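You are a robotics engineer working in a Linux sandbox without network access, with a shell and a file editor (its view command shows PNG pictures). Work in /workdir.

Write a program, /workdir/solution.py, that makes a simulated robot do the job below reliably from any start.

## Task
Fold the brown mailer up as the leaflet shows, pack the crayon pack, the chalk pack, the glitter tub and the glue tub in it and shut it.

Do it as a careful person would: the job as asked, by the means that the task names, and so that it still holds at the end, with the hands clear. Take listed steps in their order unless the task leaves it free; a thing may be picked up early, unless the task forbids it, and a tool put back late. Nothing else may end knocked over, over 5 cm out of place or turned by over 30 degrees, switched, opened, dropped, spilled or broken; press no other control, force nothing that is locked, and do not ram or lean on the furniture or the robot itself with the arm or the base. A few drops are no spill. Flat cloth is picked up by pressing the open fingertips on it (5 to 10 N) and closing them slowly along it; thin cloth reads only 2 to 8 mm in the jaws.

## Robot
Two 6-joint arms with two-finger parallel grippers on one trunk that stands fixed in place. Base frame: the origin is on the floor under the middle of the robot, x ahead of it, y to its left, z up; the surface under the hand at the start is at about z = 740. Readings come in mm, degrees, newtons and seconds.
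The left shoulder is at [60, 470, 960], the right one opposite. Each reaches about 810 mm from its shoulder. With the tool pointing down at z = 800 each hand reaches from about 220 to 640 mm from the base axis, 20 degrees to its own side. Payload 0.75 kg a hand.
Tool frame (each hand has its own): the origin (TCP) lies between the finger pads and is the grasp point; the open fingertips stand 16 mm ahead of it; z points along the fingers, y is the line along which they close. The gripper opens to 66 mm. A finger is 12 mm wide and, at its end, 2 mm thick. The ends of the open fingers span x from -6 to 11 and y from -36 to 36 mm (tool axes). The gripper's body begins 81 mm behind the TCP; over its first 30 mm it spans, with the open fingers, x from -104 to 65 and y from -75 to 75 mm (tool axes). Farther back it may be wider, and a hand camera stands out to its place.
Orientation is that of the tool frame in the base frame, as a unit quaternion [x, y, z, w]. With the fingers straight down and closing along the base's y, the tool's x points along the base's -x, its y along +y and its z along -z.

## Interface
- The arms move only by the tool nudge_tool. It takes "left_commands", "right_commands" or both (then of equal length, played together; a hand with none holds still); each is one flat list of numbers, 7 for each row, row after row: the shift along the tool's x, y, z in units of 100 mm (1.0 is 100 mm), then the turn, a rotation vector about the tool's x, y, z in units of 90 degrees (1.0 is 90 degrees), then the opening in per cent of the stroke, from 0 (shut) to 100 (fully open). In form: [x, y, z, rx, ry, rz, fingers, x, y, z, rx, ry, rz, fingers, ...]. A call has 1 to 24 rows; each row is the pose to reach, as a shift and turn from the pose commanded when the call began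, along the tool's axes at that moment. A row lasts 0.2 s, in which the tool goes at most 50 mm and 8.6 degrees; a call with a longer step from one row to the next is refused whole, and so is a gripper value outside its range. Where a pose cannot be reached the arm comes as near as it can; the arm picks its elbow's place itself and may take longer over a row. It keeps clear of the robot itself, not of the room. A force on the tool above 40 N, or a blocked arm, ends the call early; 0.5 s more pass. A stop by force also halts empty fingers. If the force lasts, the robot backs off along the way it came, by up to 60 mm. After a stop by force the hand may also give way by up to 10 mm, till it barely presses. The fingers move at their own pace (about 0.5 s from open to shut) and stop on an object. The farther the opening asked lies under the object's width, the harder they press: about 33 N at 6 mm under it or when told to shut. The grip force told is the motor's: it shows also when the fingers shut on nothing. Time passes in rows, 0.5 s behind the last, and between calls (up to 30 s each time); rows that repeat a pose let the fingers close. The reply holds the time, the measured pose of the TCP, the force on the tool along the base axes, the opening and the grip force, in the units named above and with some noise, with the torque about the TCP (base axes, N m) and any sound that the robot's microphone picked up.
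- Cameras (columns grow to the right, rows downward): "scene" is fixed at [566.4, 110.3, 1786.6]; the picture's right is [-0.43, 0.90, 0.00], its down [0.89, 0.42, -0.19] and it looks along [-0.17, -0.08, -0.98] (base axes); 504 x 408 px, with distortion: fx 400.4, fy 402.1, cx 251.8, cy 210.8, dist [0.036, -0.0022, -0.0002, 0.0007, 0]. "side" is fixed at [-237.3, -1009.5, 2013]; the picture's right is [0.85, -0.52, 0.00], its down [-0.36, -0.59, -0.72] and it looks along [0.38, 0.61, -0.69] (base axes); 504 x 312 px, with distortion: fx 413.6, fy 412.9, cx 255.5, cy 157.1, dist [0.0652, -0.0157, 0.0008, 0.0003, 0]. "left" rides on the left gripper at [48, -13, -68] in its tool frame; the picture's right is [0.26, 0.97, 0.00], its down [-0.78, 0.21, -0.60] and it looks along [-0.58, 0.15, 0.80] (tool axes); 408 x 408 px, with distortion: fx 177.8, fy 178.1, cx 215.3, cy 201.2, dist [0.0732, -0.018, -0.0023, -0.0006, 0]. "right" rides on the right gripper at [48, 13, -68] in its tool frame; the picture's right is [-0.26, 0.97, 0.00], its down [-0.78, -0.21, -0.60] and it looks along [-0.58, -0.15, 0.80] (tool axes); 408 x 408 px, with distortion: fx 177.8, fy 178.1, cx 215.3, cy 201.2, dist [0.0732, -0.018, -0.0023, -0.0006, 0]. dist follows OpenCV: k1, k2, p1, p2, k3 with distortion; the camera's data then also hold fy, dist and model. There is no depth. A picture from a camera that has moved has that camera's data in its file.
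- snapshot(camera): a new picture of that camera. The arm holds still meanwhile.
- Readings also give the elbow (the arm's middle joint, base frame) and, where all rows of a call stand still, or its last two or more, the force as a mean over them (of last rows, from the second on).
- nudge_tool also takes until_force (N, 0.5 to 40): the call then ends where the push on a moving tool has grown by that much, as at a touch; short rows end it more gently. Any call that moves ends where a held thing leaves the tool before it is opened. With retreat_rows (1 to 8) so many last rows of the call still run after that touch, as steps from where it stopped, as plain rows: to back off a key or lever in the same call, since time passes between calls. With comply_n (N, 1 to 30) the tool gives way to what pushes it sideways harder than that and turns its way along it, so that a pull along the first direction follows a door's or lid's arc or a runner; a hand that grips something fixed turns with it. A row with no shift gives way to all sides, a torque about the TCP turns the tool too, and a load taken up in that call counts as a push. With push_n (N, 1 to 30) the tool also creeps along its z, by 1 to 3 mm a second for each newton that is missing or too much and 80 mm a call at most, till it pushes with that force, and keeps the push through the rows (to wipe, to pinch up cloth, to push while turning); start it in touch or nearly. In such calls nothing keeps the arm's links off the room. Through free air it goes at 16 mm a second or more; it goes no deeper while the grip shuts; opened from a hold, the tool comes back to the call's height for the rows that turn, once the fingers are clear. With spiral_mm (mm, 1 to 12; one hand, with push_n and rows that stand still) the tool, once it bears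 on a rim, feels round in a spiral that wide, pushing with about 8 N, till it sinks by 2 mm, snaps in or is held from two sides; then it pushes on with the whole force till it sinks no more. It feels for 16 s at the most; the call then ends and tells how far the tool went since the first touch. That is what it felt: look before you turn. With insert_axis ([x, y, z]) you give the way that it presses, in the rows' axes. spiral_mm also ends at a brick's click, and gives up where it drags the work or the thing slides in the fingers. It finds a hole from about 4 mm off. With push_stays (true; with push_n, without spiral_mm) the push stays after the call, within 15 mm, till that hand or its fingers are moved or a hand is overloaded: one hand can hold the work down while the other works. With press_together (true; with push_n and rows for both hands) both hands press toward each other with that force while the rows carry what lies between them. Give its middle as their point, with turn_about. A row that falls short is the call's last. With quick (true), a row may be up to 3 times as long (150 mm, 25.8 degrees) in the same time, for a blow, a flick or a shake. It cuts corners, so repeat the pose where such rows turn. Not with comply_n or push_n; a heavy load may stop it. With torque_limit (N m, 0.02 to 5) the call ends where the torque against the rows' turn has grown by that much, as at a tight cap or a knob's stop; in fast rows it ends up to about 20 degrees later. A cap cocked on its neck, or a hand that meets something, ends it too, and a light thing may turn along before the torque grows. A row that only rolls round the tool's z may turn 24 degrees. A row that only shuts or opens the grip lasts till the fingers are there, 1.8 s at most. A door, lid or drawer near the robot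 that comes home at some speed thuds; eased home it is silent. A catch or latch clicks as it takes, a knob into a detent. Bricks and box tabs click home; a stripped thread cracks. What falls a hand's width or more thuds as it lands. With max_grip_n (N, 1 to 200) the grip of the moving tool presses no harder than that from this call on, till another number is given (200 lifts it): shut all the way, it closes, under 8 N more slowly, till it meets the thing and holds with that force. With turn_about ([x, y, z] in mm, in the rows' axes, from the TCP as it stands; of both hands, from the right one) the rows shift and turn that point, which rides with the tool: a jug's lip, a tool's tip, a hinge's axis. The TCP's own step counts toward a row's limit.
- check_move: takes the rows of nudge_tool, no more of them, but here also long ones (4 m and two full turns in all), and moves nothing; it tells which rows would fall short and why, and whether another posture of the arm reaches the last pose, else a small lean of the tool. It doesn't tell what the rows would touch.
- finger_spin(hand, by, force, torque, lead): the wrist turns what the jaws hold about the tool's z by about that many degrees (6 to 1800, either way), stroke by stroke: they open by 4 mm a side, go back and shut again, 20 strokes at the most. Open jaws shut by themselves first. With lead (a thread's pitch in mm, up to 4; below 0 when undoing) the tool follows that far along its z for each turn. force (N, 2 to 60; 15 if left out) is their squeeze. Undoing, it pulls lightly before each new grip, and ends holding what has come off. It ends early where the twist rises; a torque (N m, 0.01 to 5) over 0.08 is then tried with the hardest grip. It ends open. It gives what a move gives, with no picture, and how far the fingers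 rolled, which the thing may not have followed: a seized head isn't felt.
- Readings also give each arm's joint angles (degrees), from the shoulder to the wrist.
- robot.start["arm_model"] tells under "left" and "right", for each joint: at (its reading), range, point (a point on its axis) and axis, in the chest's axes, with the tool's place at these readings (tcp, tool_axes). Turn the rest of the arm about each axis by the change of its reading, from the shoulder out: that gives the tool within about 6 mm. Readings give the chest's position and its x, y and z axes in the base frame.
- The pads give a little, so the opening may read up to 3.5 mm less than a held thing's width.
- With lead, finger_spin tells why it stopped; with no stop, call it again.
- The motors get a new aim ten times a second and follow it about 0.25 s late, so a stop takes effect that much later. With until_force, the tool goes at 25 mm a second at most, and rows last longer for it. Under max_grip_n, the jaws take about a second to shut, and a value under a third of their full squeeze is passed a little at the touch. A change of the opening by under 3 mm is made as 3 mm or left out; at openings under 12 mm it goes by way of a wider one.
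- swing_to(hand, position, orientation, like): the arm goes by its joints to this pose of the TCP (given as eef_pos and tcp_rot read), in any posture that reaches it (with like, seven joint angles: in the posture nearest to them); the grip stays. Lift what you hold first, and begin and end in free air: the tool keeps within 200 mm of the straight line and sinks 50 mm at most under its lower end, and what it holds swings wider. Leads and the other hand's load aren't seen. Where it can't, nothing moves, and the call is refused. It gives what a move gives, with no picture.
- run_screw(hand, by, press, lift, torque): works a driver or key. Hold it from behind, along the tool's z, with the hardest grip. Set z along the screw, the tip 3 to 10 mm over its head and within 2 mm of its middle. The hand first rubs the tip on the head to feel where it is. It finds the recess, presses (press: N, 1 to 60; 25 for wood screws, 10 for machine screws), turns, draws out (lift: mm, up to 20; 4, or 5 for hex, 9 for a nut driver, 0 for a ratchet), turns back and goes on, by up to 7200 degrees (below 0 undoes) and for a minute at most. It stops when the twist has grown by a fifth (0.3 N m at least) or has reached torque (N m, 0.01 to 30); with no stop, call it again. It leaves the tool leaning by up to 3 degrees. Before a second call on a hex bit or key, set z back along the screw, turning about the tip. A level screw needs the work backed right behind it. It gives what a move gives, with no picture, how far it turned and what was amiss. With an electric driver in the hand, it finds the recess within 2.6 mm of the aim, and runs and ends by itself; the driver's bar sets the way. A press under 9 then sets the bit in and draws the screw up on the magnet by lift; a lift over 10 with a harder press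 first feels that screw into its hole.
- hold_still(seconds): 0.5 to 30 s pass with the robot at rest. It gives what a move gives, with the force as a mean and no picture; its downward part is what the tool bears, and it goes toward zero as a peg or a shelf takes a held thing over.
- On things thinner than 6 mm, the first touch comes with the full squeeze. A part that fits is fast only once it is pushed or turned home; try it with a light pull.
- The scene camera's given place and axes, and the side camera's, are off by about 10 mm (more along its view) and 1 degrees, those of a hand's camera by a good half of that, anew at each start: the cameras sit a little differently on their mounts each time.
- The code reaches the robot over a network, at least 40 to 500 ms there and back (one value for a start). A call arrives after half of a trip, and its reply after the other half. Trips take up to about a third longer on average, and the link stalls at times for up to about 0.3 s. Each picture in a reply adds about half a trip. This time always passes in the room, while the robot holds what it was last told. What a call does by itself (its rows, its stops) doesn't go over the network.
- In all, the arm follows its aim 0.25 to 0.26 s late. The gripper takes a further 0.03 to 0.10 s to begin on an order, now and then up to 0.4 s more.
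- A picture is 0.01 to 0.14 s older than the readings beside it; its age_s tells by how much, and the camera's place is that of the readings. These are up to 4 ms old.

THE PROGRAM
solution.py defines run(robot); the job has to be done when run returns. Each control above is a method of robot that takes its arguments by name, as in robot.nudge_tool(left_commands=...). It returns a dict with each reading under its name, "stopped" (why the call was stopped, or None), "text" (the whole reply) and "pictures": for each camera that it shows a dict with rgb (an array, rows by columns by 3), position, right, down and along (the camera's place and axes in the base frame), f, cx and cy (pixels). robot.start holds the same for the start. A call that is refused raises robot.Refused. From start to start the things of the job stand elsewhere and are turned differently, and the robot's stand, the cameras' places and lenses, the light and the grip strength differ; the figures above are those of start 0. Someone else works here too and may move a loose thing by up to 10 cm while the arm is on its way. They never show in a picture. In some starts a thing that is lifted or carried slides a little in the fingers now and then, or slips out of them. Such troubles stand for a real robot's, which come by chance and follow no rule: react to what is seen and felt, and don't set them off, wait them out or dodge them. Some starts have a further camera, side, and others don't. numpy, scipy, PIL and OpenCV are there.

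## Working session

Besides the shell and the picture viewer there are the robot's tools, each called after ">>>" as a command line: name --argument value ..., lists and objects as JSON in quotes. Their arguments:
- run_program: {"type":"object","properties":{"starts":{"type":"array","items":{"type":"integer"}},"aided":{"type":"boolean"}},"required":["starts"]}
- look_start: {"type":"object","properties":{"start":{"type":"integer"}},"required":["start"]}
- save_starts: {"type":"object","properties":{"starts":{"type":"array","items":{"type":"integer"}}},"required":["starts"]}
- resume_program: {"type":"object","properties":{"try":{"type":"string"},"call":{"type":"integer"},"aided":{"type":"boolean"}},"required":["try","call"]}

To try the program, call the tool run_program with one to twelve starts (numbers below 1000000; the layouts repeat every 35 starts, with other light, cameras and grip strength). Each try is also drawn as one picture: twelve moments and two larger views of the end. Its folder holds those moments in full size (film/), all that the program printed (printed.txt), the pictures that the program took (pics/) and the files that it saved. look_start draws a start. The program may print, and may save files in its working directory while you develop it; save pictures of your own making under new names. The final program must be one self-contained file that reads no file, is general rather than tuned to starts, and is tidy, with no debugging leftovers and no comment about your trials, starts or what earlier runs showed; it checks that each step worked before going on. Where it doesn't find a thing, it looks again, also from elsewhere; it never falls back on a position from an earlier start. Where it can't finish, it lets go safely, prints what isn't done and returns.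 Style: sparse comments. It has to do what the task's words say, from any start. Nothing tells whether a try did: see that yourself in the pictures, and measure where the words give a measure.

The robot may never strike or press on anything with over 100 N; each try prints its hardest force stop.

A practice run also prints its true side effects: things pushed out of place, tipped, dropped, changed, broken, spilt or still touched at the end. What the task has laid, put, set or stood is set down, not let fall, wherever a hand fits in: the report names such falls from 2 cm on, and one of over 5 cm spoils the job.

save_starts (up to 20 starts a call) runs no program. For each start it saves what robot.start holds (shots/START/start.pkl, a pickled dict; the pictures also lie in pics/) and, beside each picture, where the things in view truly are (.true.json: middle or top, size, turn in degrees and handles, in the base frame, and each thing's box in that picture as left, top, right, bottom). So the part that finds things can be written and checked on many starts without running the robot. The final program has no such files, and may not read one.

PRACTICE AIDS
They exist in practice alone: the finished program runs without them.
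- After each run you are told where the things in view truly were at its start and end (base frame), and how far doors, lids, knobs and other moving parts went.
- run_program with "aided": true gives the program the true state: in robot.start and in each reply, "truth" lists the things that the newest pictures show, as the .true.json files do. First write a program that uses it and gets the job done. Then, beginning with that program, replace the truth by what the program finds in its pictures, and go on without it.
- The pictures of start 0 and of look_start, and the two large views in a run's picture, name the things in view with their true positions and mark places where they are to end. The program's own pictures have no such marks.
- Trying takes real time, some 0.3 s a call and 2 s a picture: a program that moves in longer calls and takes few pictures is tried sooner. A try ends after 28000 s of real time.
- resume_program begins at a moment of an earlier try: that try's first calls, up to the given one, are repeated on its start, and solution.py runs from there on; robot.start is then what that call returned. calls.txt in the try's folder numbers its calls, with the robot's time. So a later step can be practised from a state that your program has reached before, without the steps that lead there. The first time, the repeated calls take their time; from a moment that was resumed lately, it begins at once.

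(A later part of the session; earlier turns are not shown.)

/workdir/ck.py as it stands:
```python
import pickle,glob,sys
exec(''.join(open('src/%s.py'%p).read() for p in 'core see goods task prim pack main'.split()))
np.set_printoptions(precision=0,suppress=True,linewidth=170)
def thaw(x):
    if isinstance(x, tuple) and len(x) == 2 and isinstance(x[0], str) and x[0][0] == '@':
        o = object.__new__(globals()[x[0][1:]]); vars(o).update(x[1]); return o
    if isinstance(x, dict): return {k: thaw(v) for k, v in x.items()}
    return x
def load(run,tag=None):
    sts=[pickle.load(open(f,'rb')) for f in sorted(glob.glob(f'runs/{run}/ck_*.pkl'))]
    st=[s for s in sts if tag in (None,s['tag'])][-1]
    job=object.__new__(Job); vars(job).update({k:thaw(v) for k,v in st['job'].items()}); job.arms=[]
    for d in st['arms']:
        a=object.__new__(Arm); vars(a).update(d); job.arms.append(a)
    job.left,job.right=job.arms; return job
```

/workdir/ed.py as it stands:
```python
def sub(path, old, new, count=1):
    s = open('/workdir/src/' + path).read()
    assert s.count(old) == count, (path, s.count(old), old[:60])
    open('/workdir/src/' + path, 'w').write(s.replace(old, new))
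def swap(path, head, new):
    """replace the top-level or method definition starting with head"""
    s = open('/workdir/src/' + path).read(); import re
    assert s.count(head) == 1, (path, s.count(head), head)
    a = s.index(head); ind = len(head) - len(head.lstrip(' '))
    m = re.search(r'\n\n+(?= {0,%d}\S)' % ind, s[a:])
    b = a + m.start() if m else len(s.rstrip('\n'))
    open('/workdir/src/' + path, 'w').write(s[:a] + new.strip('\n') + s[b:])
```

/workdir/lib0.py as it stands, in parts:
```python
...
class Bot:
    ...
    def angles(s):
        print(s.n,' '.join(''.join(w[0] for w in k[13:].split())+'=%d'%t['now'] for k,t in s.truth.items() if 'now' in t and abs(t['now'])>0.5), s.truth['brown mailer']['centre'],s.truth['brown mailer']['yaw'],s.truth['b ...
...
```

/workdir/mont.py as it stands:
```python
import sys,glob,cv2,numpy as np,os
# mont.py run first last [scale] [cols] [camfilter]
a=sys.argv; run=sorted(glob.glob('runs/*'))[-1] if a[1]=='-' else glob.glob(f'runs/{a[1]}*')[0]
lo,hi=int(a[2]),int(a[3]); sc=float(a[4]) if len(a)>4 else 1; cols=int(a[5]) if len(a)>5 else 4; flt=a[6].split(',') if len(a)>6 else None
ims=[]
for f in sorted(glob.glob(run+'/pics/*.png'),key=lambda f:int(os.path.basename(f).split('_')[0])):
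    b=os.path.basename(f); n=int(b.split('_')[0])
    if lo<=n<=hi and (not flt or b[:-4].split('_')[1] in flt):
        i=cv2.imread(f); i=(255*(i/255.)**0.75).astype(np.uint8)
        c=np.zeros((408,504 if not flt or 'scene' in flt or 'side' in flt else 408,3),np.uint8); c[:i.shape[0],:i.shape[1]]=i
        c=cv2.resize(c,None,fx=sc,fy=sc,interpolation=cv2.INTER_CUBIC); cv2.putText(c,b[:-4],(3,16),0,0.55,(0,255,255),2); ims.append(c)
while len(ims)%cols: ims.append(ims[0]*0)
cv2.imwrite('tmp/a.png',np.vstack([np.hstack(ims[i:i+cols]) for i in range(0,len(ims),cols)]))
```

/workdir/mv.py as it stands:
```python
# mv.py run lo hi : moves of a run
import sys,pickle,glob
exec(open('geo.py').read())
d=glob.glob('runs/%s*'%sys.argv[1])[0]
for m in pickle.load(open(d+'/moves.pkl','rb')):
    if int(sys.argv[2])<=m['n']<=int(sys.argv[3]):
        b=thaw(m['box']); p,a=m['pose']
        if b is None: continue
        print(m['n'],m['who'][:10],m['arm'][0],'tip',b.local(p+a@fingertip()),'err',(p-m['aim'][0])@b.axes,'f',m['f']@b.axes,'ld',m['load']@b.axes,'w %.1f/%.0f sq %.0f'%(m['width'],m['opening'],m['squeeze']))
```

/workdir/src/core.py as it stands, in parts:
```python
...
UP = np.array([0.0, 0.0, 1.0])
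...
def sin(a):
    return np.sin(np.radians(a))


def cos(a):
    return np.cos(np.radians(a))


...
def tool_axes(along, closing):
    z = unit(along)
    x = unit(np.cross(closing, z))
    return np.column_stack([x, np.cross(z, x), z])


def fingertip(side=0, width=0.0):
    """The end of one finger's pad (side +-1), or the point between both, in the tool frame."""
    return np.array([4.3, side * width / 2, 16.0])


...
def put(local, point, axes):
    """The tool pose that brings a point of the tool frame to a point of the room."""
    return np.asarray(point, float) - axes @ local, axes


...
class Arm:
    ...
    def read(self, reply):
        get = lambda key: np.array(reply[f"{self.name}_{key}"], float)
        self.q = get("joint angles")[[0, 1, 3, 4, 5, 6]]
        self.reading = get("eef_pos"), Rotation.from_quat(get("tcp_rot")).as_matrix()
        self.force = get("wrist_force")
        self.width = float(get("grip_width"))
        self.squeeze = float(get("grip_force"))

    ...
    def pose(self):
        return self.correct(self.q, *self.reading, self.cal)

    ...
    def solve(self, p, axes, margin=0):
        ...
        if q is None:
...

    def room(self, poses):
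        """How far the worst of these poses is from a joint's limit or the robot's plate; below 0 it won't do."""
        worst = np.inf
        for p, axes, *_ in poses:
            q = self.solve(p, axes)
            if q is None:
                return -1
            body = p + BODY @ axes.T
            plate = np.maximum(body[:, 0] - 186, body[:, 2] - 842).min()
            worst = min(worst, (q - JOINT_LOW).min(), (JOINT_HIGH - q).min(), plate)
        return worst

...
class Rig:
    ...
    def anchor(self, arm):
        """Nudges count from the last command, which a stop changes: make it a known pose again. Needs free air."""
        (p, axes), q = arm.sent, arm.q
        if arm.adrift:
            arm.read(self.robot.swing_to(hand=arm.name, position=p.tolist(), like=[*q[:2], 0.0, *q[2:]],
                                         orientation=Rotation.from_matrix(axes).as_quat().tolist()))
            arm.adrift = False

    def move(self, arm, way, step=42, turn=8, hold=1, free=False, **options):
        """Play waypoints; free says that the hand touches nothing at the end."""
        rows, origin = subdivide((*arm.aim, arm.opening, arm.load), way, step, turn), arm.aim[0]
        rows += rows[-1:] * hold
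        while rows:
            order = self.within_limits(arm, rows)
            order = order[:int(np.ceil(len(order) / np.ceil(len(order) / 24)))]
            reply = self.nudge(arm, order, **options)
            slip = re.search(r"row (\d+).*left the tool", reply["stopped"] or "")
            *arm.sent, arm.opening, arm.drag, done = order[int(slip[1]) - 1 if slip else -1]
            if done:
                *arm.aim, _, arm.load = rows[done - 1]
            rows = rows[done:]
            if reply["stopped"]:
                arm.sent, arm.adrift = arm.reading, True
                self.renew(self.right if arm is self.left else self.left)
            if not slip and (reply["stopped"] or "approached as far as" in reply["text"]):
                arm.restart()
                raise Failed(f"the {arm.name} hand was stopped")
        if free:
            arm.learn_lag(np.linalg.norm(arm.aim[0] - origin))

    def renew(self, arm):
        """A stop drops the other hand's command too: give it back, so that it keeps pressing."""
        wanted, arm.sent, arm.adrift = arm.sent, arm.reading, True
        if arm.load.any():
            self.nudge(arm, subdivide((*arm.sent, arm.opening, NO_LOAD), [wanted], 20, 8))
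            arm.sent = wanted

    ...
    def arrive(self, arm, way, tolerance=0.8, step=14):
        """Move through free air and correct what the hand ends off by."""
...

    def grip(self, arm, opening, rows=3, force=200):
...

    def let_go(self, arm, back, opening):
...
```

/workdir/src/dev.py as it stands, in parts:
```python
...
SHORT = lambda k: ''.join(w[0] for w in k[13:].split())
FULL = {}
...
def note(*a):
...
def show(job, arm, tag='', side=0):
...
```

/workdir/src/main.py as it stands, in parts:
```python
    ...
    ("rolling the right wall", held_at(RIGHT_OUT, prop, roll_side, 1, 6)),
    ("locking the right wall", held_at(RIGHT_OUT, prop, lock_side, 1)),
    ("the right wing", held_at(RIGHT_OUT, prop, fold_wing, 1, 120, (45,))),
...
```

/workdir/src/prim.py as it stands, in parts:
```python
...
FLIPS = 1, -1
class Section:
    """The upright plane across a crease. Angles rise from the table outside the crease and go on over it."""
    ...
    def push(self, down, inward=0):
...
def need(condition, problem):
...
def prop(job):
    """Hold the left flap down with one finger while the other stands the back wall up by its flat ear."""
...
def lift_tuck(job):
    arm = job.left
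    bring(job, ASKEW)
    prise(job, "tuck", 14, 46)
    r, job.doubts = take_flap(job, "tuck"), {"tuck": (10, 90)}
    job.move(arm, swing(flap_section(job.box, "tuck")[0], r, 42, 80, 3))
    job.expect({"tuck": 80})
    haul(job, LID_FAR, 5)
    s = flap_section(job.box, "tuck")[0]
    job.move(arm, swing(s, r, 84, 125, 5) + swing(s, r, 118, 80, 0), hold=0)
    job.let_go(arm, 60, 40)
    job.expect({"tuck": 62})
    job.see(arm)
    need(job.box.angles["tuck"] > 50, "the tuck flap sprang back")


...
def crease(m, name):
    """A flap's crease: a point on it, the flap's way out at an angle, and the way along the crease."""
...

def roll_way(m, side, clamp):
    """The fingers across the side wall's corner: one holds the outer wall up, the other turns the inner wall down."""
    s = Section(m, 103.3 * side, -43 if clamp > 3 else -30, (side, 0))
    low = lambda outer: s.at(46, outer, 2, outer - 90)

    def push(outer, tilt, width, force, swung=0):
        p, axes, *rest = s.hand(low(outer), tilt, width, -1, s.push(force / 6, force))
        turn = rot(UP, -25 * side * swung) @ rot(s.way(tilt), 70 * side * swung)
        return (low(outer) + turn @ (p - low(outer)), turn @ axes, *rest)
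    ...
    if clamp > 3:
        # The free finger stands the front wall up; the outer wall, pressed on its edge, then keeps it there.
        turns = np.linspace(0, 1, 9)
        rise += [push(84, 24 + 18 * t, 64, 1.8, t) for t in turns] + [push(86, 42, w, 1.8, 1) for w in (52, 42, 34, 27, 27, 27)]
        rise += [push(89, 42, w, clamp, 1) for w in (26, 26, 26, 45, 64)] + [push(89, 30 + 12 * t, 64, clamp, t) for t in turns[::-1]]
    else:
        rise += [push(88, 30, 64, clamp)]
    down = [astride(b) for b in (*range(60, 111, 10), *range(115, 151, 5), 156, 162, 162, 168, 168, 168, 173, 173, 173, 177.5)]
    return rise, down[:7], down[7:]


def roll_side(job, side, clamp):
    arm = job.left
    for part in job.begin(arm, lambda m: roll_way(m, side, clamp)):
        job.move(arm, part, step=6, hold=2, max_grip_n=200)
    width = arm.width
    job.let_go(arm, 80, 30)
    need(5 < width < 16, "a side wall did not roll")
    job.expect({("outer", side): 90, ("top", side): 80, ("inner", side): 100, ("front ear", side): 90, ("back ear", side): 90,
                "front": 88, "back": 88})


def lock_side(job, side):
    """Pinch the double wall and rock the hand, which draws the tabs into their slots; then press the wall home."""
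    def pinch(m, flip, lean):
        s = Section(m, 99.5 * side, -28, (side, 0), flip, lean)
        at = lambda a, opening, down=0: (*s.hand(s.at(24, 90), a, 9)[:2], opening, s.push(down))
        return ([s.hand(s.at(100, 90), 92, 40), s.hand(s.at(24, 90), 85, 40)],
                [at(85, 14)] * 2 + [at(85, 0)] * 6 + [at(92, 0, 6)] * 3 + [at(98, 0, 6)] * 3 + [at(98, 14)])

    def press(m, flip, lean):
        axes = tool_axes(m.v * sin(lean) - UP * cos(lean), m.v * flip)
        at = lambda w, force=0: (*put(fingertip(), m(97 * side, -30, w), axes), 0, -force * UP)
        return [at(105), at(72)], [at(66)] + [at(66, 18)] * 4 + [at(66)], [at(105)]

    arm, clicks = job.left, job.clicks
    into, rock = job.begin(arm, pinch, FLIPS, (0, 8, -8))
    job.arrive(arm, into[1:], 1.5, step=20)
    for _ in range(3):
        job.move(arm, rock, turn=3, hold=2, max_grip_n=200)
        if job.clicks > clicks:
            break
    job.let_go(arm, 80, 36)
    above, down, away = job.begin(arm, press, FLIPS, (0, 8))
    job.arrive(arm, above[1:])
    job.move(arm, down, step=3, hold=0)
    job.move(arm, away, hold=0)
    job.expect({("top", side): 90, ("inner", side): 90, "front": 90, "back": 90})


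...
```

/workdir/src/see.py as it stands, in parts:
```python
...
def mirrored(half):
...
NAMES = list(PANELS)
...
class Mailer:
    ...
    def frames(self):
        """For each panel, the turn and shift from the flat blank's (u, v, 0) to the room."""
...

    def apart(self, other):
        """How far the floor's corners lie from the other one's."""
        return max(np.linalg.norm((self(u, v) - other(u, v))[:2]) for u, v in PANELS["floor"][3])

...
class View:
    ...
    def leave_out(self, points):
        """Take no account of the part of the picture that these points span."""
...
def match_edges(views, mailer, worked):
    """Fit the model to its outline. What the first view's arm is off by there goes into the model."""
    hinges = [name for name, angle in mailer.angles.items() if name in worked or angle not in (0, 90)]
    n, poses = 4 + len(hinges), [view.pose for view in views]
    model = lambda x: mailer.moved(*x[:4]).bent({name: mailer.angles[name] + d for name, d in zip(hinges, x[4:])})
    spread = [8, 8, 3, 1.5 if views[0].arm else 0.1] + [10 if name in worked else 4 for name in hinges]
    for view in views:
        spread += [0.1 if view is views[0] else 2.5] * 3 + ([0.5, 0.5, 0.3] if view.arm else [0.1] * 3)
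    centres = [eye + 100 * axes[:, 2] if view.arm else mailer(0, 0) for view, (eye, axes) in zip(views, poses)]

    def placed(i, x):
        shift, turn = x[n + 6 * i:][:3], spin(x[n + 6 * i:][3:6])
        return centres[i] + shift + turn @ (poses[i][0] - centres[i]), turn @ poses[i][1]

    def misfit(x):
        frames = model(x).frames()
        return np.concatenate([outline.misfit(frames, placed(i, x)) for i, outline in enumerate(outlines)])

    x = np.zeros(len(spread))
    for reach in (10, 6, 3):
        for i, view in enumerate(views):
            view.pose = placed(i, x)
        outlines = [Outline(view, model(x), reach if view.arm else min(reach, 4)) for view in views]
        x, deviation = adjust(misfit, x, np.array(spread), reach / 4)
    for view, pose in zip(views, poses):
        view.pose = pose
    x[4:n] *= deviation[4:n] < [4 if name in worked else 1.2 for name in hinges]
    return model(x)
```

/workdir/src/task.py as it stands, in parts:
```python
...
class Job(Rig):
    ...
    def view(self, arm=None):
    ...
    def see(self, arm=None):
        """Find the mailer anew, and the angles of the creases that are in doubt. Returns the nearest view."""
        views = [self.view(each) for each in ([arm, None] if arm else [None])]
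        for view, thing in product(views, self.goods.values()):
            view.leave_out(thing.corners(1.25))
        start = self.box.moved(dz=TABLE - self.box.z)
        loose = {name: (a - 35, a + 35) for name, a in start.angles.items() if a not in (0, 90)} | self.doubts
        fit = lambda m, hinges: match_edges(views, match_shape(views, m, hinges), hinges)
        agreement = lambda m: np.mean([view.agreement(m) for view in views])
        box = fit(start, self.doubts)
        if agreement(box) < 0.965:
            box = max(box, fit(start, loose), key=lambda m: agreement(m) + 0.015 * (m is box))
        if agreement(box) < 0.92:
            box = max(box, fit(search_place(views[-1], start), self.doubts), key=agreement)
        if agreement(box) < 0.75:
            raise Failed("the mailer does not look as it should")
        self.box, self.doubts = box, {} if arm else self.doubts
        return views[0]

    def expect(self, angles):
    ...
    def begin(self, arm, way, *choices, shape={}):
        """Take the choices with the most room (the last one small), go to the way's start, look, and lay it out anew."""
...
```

```bash
cd /workdir && python3 mv.py 091_start27 255 281 | cut -c1-130; echo; python3 mv.py 091_start3 282 289 | cut -c1-130; echo; python3 mv.py 091_start20 262 272 | cut -c1-130; echo;  python3 mv.py 091_start5 276 283 | cut -c1-130; echo; python3 mv.py 091_start12 277 286 | cut -c1-130; echo; python3 mv.py 091_start8 281 287 | cut -c1-130; echo; python3 mv.py 091_start27 355 362 | cut -c1-130
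```

```text
257 roll_side l tip [ 82.  -40.7  74.1] err [-8.2  2.2 -1. ] f [ 4.8 -9.6 -7.3] ld [-6.  0. -1.] w 64.4/64 sq 1
259 roll_side l tip [ 85.2 -41.6  52.5] err [-5.2  1.4  0. ] f [ 0.4 -0.7  0.5] ld [-5.2  0.  -1. ] w 30.8/31 sq 2
261 roll_side l tip [ 94.8 -31.9  21.2] err [-4.  -4.6 10.7] f [-0.5 -0.1  1. ] ld [-1. -0.  0.] w 13.7/13 sq 0
262 roll_side l tip [ 87.6 -27.   95.6] err [-1.4  0.2  5.7] f [-0.1 -1.5 -6.9] ld [0. 0. 0.] w 29.5/30 sq 0
264 lock_side l tip [ 95.1 -31.8 109. ] err [-4.2 -3.6  7. ] f [-0.8 -1.5  3.6] ld [0. 0. 0.] w 39.6/40 sq 0
270 lock_side l tip [100.2 -23.1  22.2] err [ 0.7  4.8 -3.9] f [-0.8 -1.9  3.9] ld [0. 0. 0.] w 39.6/40 sq 0
271 lock_side l tip [ 99.6 -27.2  25.3] err [ 0.1  0.8 -0.8] f [1.  8.9 1.3] ld [0. 0. 0.] w 39.6/40 sq 0
272 lock_side l tip [ 99.9 -27.   25.1] err [ 0.4  0.9 -1.1] f [-0.7 -3.  -6.7] ld [0. 0. 0.] w 14.6/14 sq 0
273 lock_side l tip [ 90.4 -36.5 101.4] err [ 1.9  2.5 -3.2] f [-1.3 -1.3 -6.9] ld [0. 0. 0.] w 36.5/36 sq 0
274 lock_side l tip [ 98.8 -29.5 105.7] err [1.8 0.4 0.7] f [-0.4 -1.1  4.2] ld [0. 0. 0.] w 0.0/0 sq 23
277 lock_side l tip [ 96.8 -28.6  71.5] err [-0.2  1.3 -0.5] f [2.2 7.8 2.9] ld [0. 0. 0.] w 0.0/0 sq 23
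278 lock_side l tip [ 97.4 -30.2  71.5] err [ 0.4 -0.3 -0.5] f [-0.1  0.8 -0.7] ld [0. 0. 0.] w 0.0/0 sq 23
279 lock_side l tip [ 97.  -29.3  64.9] err [-0.   0.6 -1.1] f [-0.7 -3.8 -4.6] ld [0. 0. 0.] w 0.0/0 sq 23
280 lock_side l tip [ 96.3 -31.2 103. ] err [-0.6 -1.2 -2.1] f [-0.5 -0.3 -6.5] ld [0. 0. 0.] w 0.0/0 sq 22

284 roll_side l tip [ 85.3 -41.5  73.3] err [-4.9  1.4 -1.8] f [  5.6 -11.2  -7.6] ld [-6. -0. -1.] w 63.8/64 sq 1
285 roll_side l tip [ 87.4 -43.3  52.7] err [-3.1 -0.3  0.2] f [ 4.8 -1.6  0.6] ld [-5.2 -0.  -1. ] w 31.0/31 sq 2
286 roll_side l tip [ 96.2 -29.2  16.7] err [-2.6 -1.9  6.1] f [-0.8 -1.4 13.8] ld [-1.  0.  0.] w 14.5/13 sq 9
287 roll_side l tip [ 90.  -26.5  88.2] err [ 0.9  0.5 -1.8] f [ 0.2  0.8 -7.8] ld [0. 0. 0.] w 29.5/30 sq 0
289 lock_side l tip [ 99.3 -27.8 102.6] err [-0.1  0.3  0.6] f [ 2.7 12.8 -0.7] ld [0. 0. 0.] w 39.6/40 sq 0

264 roll_side l tip [ 83.  -41.3  74.5] err [-7.2  1.5 -0.6] f [  5.7 -12.1  -7.4] ld [-6. -0. -1.] w 63.7/64 sq 1
265 roll_side l tip [ 85.8 -42.6  52.7] err [-4.7  0.4  0.2] f [ 4.5  2.5 -5.6] ld [-5.2  0.  -1. ] w 29.6/31 sq 3
269 roll_side l tip [ 95.4 -28.3  14.7] err [-3.5 -1.1  4.1] f [-0.6 -0.9  0.4] ld [-1.  0.  0.] w 11.7/13 sq 4
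270 roll_side l tip [ 87.3 -29.6  95.4] err [-1.7 -2.3  5.5] f [-0.1 -0.3 -7.3] ld [0. 0. 0.] w 29.6/30 sq 0
272 lock_side l tip [ 97.2 -30.8 108.1] err [-2.1 -2.6  6.7] f [ -3.6 -10.6  -3.9] ld [0. 0. 0.] w 39.5/40 sq 0

278 roll_side l tip [ 82.7 -42.5  74.8] err [-7.4  0.3 -0.4] f [  3.8 -10.2  -8.7] ld [-6. -0. -1.] w 64.0/64 sq 0
279 roll_side l tip [ 85.2 -43.4  54. ] err [-5.3 -0.4  1.5] f [ 4.  -0.6 -5.5] ld [-5.2 -0.  -1. ] w 30.1/31 sq 2
280 roll_side l tip [ 93.8 -28.   16.8] err [-5.  -0.9  6.1] f [-0.8  0.8 15.6] ld [-1. -0.  0.] w 15.0/13 sq 12
281 roll_side l tip [ 88.5 -26.7  89.8] err [-0.6  0.3 -0.2] f [ 0.4 -0.6 -7.4] ld [0. 0. 0.] w 30.1/30 sq 0
283 lock_side l tip [ 98.  -27.8 102.1] err [-1.3  0.1  0. ] f [ 2.5 11.4  0.2] ld [0. 0. 0.] w 39.9/40 sq 0

279 roll_side l tip [ 84.1 -40.5  73.9] err [-6.1  2.2 -1.2] f [  4.5 -11.5  -7.9] ld [-6. -0. -1.] w 63.8/64 sq 1
280 roll_side l tip [ 87.1 -41.6  54.5] err [-3.3  1.3  1.9] f [ 6.1  1.9 -3.8] ld [-5.2 -0.  -1. ] w 29.6/31 sq 2
283 roll_side l tip [ 96.6 -26.3  12.2] err [-2.2  0.6  1.6] f [-3.4 -6.6 -1.4] ld [-1. -0.  0.] w 13.3/13 sq 0
284 roll_side l tip [ 88.  -28.3  97.1] err [-1.1 -1.   7.2] f [ 1.5 -0.5 -7.7] ld [0. 0. 0.] w 30.0/30 sq 0
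286 lock_side l tip [ 99.1 -29.6 109.9] err [-0.1 -1.3  7.9] f [ 3.6 12.   0.6] ld [0. 0. 0.] w 40.3/40 sq 0

283 roll_side l tip [ 91.8 -45.5  74.3] err [ 1.8 -2.3 -0.9] f [  7.4 -13.3  -8.2] ld [-6. -0. -1.] w 64.8/64 sq 1
284 roll_side l tip [ 94.6 -47.6  58.3] err [ 4.2 -4.3  5.9] f [ 7.2 -0.4  1.3] ld [-5.2 -0.  -1. ] w 31.8/31 sq 0
286 roll_side l tip [ 99.6 -59.3  63.6] err [0. 0. 0.] f [ 1.5  3.2 -0.5] ld [0. 0. 0.] w 41.6/13 sq 0
287 withdraw l tip [ 89.1 -51.4 128.1] err [-0.7  2.  -4.6] f [-0.3 -1.1 -7.2] ld [0. 0. 0.] w 55.6/56 sq 0

356 roll_side l tip [-90.1 -28.8  77.9] err [0.8 1.2 2.7] f [-2.   7.3 -9.3] ld [ 2.   0.  -0.3] w 64.1/64 sq 0
357 roll_side l tip [-87.8 -31.4  54.7] err [ 2.7 -1.3  2.2] f [-1.5  0.6 -3.3] ld [ 1.8  0.  -1. ] w 31.1/31 sq 0
360 roll_side l tip [-96.5 -13.8  16.5] err [2.5 0.2 5.9] f [-1.4 -3.4  2.2] ld [1. 0. 0.] w 13.9/13 sq 0
361 roll_side l tip [-89.5 -12.8  95.3] err [-0.3  1.1  5.3] f [-0.2  0.7 -6.9] ld [0. 0. 0.] w 29.9/30 sq 0
```

```bash
cd /workdir && ls runs/091_start27/pics | tail -60 | grep png | tr '\n' ' '; python3 mv.py 091_start27 393 397 | cut -c1-130;  python3 mv.py 091_start27 600 612 | cut -c1-130; python3 mont.py 091_start27 655 700 0.9 4; python3 -c "
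import pickle
s=pickle.load(open('shots/0/start.pkl','rb'))
for j in s['arm_model']['left']['joints'] if 'joints' in s['arm_model']['left'] else s['arm_model']['left']: print(j if isinstance(j,str) else j['range'])"
```

```text
534_left.png 544_left.png 545_scene.png 552_scene.png 554_left.png 559_scene.png 562_right.png 573_left.png 583_left.png 584_scene.png 592_scene.png 596_scene.png 598_right.png 610_left.png 619_left.png 620_scene.png 627_scene.png 630_left.png 631_scene.png 640_left.png 641_scene.png 646_left.png 647_scene.png 648_scene.png 650_left.png 651_scene.png 660_left.png 661_scene.png 662_left.png 663_scene.png 394 swivel l tip [-124.7   80.9  106.9] err [-0.7  0.4  1.1] f [-1.  -0.6  3.6] ld [0. 0. 0.] w 55.8/56 sq 0
395 pinch_card l tip [-124.5   80.9  106.5] err [-0.5  0.4  0.7] f [-2.6  4.   3.5] ld [0. 0. 0.] w 2.0/0 sq 33
396 swivel l tip [-103.9   50.7  119.5] err [0. 0. 0.] f [ 0.1 -0.  -5.9] ld [0. 0. 0.] w 1.8/0 sq 33
397 withdraw l tip [-120.8   17.3  182.5] err [1.6 3.8 6.8] f [ 2.1  9.3 -2.6] ld [0. 0. 0.] w 15.8/16 sq 0
600 shut l tip [ -3.6 111.8 213.1] err [ 4.4 -1.2 -1.8] f [ -6.1 -10.   -1.8] ld [0. 0. 0.] w 38.0/38 sq 0
603 shut l tip [ -8.3  88.5 173.9] err [-0.3 -0.   2.3] f [10.1 18.3  4. ] ld [0. 0. 0.] w 38.0/38 sq 0
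604 shut l tip [ -8.1  88.6 173.9] err [-0.2  0.   2.3] f [-2.2 -4.2  3.9] ld [0. 0. 0.] w 38.0/38 sq 0
605 shut l tip [ -8.4  88.7 172.7] err [-0.4  0.1  1.1] f [ -7.1 -12.8   1.4] ld [0. 0. 0.] w 38.0/38 sq 0
606 shut l tip [ -8.4  88.7 171.9] err [-0.4  0.2  0.3] f [ -7.  -11.9   1.5] ld [0. 0. 0.] w 38.0/38 sq 0
608 shut l tip [-10.  -37.1  67. ] err [-1.9  0.4  0.7] f [ 7.9  8.1 -1.5] ld [0. 0. 0.] w 14.2/14 sq 0
609 shut l tip [-10.9 -37.9  63.9] err [-2.8 -0.4 -2.4] f [ 0.8  1.5 -6.5] ld [0. 0. 0.] w 14.0/14 sq 0
610 shut l tip [-11.1 -37.5 153.1] err [-3.   0.1 -3.2] f [ 1.1  1.4 -7. ] ld [0. 0. 0.] w 14.0/14 sq 0
at
range
point
axis
slides
tcp
tool_axes
```

View /workdir/tmp/a.png

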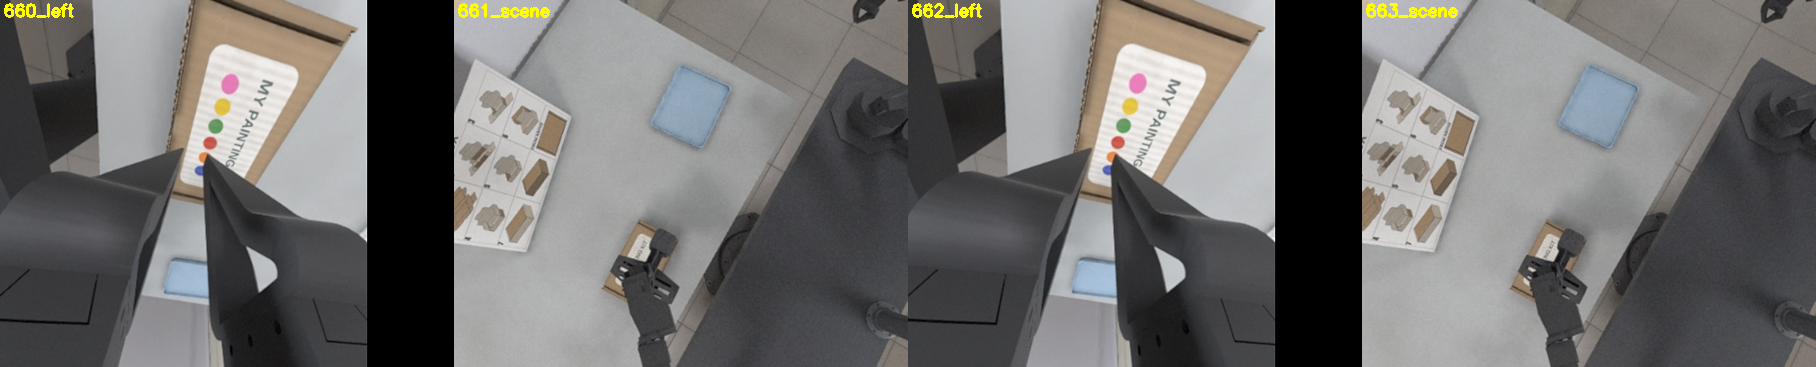

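```bash
cd /workdir && cat > tmp/t.py <<'E'
exec(open('ck.py').read())
s=pickle.load(open('shots/0/start.pkl','rb')); print(np.array(s['arm_model']['left']['range']).T, np.array(s['arm_model']['right']['range']).T)
job=load('091_start27','the tuck flap'); arm=job.left; L=pickle.load(open('runs/091_start27/log.pkl','rb'))
m=thaw([e for e in L if e['n']==393][0]['fit']); name=('wing',-1)
print(m.angles['lid'],m.angles['back'])
origin,out,axis=crease(m,name)
for tilt in (30,38,45):
  for flip in (1,-1):
    def hand(a):
        axes = tool_axes(-out(a) * cos(tilt) - axis * sin(tilt), out(a + 90) * flip)
        return put(fingertip(), origin + 170 * axis + 32 * out(a), axes)
    print(tilt,flip,*[arm.solve(*hand(a),-60) for a in (0,40,70,90,112)])
E
python3 tmp/t.py; python3 mont.py 091_start27 505 627 0.62 6 scene,left
```

```text
[[-175. -104.    0.    2. -175. -105. -175.]
 [ 175.   70.    0.  178.  175.  126.  175.]] [[-175. -104.    0.    2. -175. -105. -175.]
 [ 175.   70.    0.  178.  175.  126.  175.]]
-24.650644854140243 90
30 1 [-6. 40. 94. 58. 84. 70.] [  2.  15. 126.  75.  44.  81.] [ 22.   5. 134.  53.   7. 135.] [ 35.   8. 128. -57.  25. -95.] [ 44.  18. 113. -50.  52. -84.]
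30 -1 [  -5.   40.   94.   58.   85. -108.] [  2.  15. 125.  74.  44. -97.] [ 21.   6. 132.  43.   8. -35.] [ 35.   8. 126. -54.  26.  81.] [ 43.  18. 112. -50.  52.  94.]
38 1 [-4. 39. 92. 51. 83. 76.] [  4.  15. 121.  59.  44.  98.] [ 21.   6. 128.  20.  19. 168.] [  33.    9.  122.  -32.   30. -121.] [ 41.  18. 109. -38.  53. -96.]
38 -1 [  -3.   38.   91.   52.   83. -103.] [  4.  15. 119.  58.  45. -80.] [ 21.   7. 126.  19.  20. -11.] [ 32.  10. 121. -30.  31.  57.] [ 40.  19. 108. -38.  54.  82.]
45 1 [-1. 38. 89. 45. 83. 81.] [  5.  16. 116.  47.  48. 111.] [ 20.   8. 122.  14.  29. 173.] [  31.   11.  117.  -18.   37. -136.] [  38.   19.  105.  -29.   56. -106.]
45 -1 [ -1.  37.  88.  45.  83. -98.] [  6.  16. 114.  46.  48. -68.] [ 20.   9. 120.  14.  31.  -7.] [ 30.  11. 115. -17.  38.  43.] [ 37.  19. 104. -28.  56.  73.]
```

View /workdir/tmp/a.png

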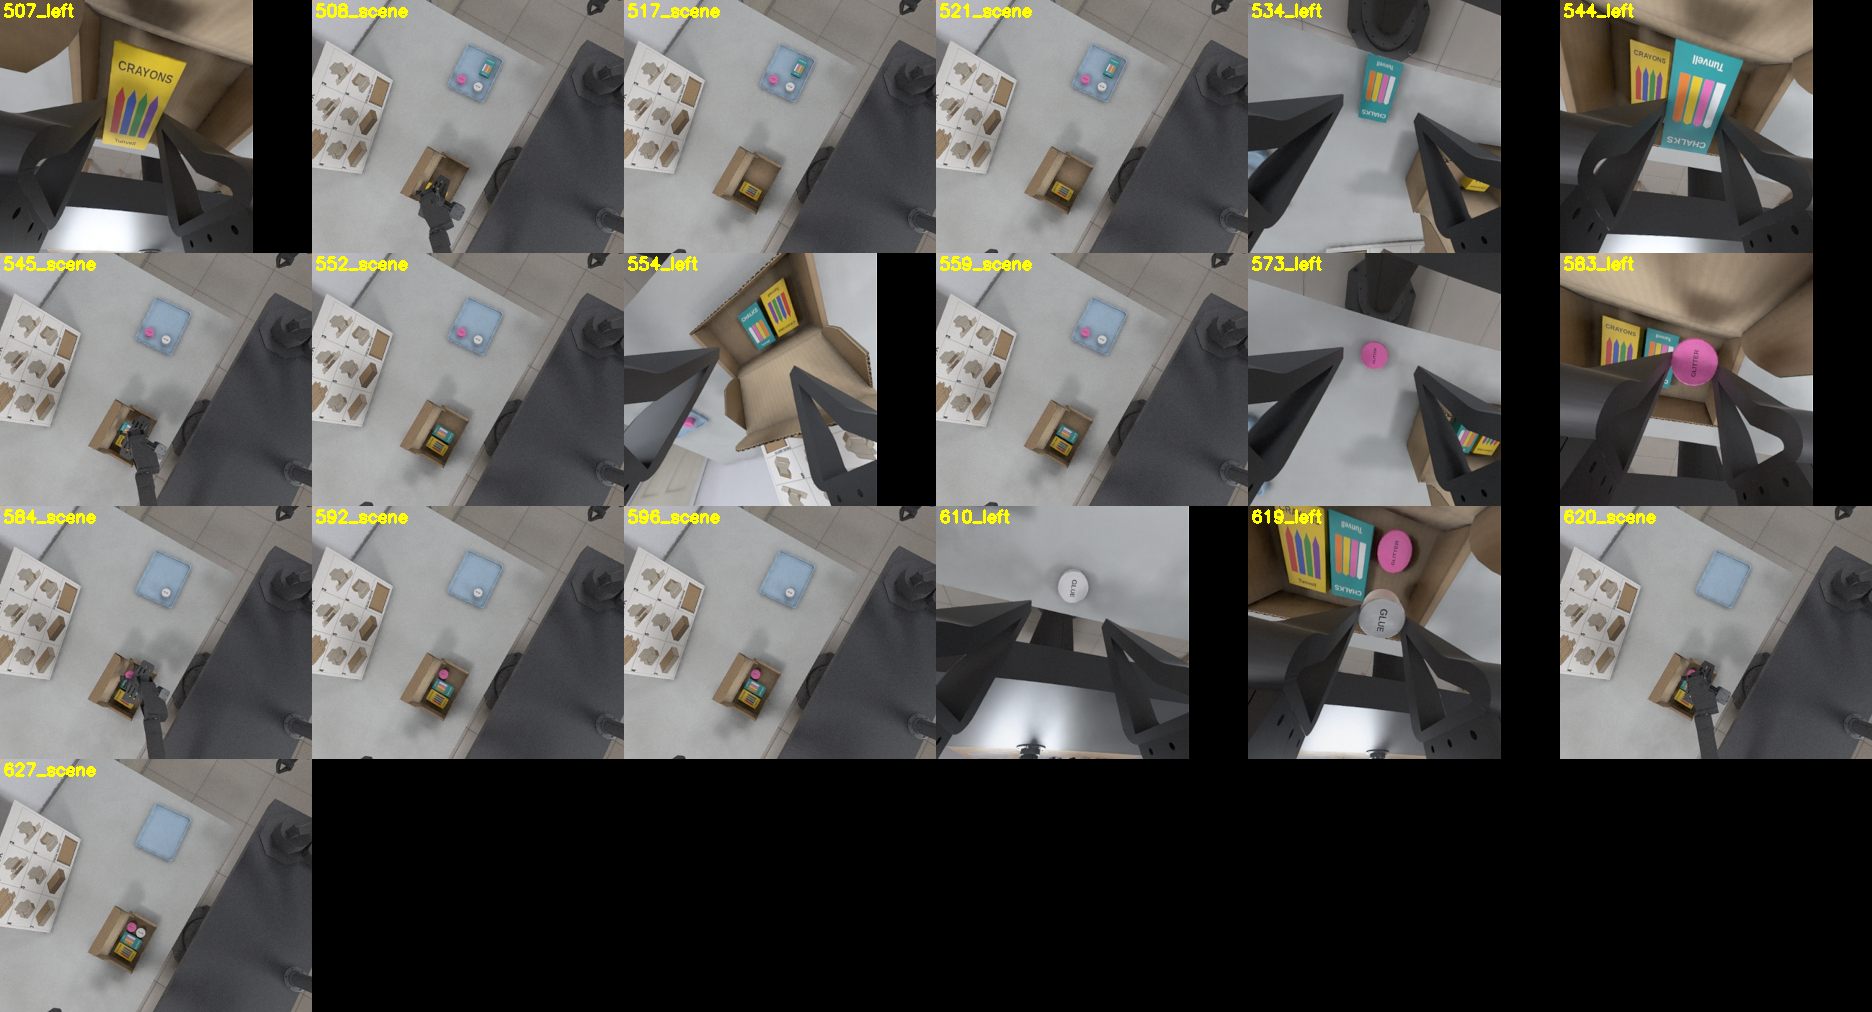

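```bash
cd /workdir && python3 - <<'E'
from ed import *
sub('core.py','''        worst = np.inf
        for p, axes, *_ in poses:
            q = self.solve(p, axes)
            if q is None:
                return -1
''','''        worst, q = np.inf, None
        for p, axes, *_ in poses:
            last, q = q, self.solve(p, axes)
            if q is None or last is not None and np.abs(q - last).max() > 150:
                return -1
''')
sub('core.py','"""How far the worst of these poses is from','"""How far the worst pose of a way is from')
sub('core.py','''make it a known pose again. Needs free air."""''','''make it a known pose again."""''')
sub('core.py','''            if reply["stopped"]:
                arm.sent, arm.adrift = arm.reading, True
                self.renew(self.right if arm is self.left else self.left)
''','''            for each in self.arms if reply["stopped"] else ():
                each.adrift = True
                if slip or each is not arm:
                    self.anchor(each)
''')
swap('core.py','    def renew(self','@@')
sub('core.py','@@\n\n','')
sub('task.py','''        loose = {name: (a - 35, a + 35) for name, a in start.angles.items() if a not in (0, 90)} | self.doubts
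''','''        loose = {name: (max(start.angles[name] - 35, -60 * (name == "lid")), start.angles[name] + 35)
                 for name in ("front", "back", "lid", ("outer", 1), ("outer", -1)) if start.angles[name] not in (0, 90)} | self.doubts
''')
sub('task.py','''        for view, thing in product(views, self.goods.values()):
            view.leave_out(thing.corners(1.25))
''','''        for view in views:
            for points in [thing.corners(1.25) for thing in self.goods.values()] + self.box.label(view.pose[0]):
                view.leave_out(points)
''')
sub('see.py','''    def apart(self''','''    def label(self, eye):
        """The corners of the lid's printed label, if it faces the eye."""
        axes, origin = (part[NAMES.index("lid")] for part in self.frames())
        corners = origin + np.array(mirrored([(74, 138), (74, 231)])) @ axes.T[:2]
        return [corners] if (eye - origin) @ axes[:, 2] < 0 else []

    def apart(self''')
sub('prim.py','''    return rise, down[:7], down[7:]
''','''    return rise, down[:7], down[7:] + [(*down[-1][:2], 0)] * 4, rock_way(m, side, -27 if clamp > 3 else -14)
''')
sub('prim.py','''def roll_way(m''','''def rock_way(m, side, v):
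    """Pinch the double wall and rock the hand, which draws the tabs down into their slots."""
    s = Section(m, 99.5 * side, v, (side, 0))
    at = lambda a, opening, down=0: (*s.hand(s.at(24, 90), a, 9)[:2], opening, s.push(down))
    return [at(85, 12)] * 2 + [at(85, 0)] * 6 + [at(92, 0, 6)] * 3 + [at(98, 0, 6)] * 3


def roll_way(m''')
swap('prim.py','def roll_side(job','''
def roll_side(job, side, clamp):
    arm, clicks, hinges = job.left, job.clicks, [(name, side) for name in ("outer", "top", "inner", "front ear", "back ear")]
    *parts, rock = job.begin(arm, lambda m: roll_way(m, side, clamp))
    job.doubts = dict(zip(hinges, ((0, 90), (30, 90), (0, 90))))
    for part in parts:
        job.move(arm, part, step=6, hold=2, max_grip_n=200)
    for _ in range(3):
        if job.clicks < clicks + 2 and 5 < arm.width < 20:
            job.grip(arm, max(12, arm.width + 2), rows=2)
            job.move(arm, rock, step=6, turn=3, hold=2)
    job.let_go(arm, 80, 36)
    job.expect(dict(zip(hinges, (50, 48, 57, 78, 78))))
    need(job.clicks > clicks, "a side wall did not click home")
    job.expect(dict(zip(hinges, (90, 80, 100, 90, 90)), front=88, back=88))
    job.doubts = {}
''')
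swap('prim.py','def lock_side(job','''
def press_side(job, side):
    def way(m, flip, lean):
        axes = tool_axes(m.v * sin(lean) - UP * cos(lean), m.v * flip)
        at = lambda w, force=0: (*put(fingertip(), m(97 * side, -30, w), axes), 0, -force * UP)
        return [at(105), at(72)], [at(66)] + [at(66, 18)] * 4 + [at(66)], [at(105)]

    arm = job.left
    above, down, away = job.begin(arm, way, FLIPS, (0, 8))
    job.arrive(arm, above[1:])
    job.move(arm, down, step=3, hold=0)
    job.move(arm, away, hold=0)
    job.expect({("top", side): 90, ("inner", side): 90, "front": 90, "back": 90})
''')
sub('main.py','lock_side','press_side',2); sub('main.py','"locking the','"pressing home the',2)
E
cat > exp.py <<'E'
TRIES, LAST, ORACLE = 2, "pressing home the right wall", True
def experiment(job, tag):
    if tag != "the right outer wall": return
    prop(job); arm = job.left; clicks = job.clicks
    rise, d1, d2, rock = job.begin(arm, lambda m: roll_way(m, 1, 6))
    W = [("outer", 1), ("top", 1), ("inner", 1), ("front ear", 1), ("back ear", 1), "front", "back"]
    def look(tag):
        show(job, arm, tag, 1); job.view(); job.view(job.left); job.view(job.right); T = job.robot.truth
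        note('     ', T['brown mailer']['centre'], T['brown mailer']['yaw'], *['%s=%.0f%s' % (SHORT(FULL[k]), T[FULL[k]]['now'], '' if FULL[k] in job.robot.fresh else '?') for k in W])
    try:
        for tag, part in (('up', rise[:11]), ('swung', rise[11:20]), ('stood', rise[20:26]), ('clamp', rise[26:31]), ('back', rise[31:]), ('d1', d1), ('d2', d2[:-4]), ('shut', d2[-4:])):
            job.move(arm, part, step=6, hold=2, max_grip_n=200); look(tag)
        for _ in range(3):
            if job.clicks < clicks + 2:
                job.grip(arm, max(12, arm.width + 2), rows=2); job.move(arm, rock[:2], step=6, turn=3); look('open')
                job.move(arm, rock[2:], step=6, turn=3, hold=2); look('rocked')
        job.let_go(arm, 80, 36); look('free')
    except Failed as e: look('FAIL %s' % e)
    raise SystemError
E
./mk.sh; python3 -c "import solution" && timeout 300 python3 dry.py 5 | tail -1 | cut -c1-200
```

```text
5 t 850 calls 310 looks 102 ['roll_side:-7'] [] crar(280 0 -90 t0) cra t10 char(280 0 -90 t0) cha t10 glir(280 0 -90 t0) gli t20 glur(280 0 -90 t0) glu t0
```

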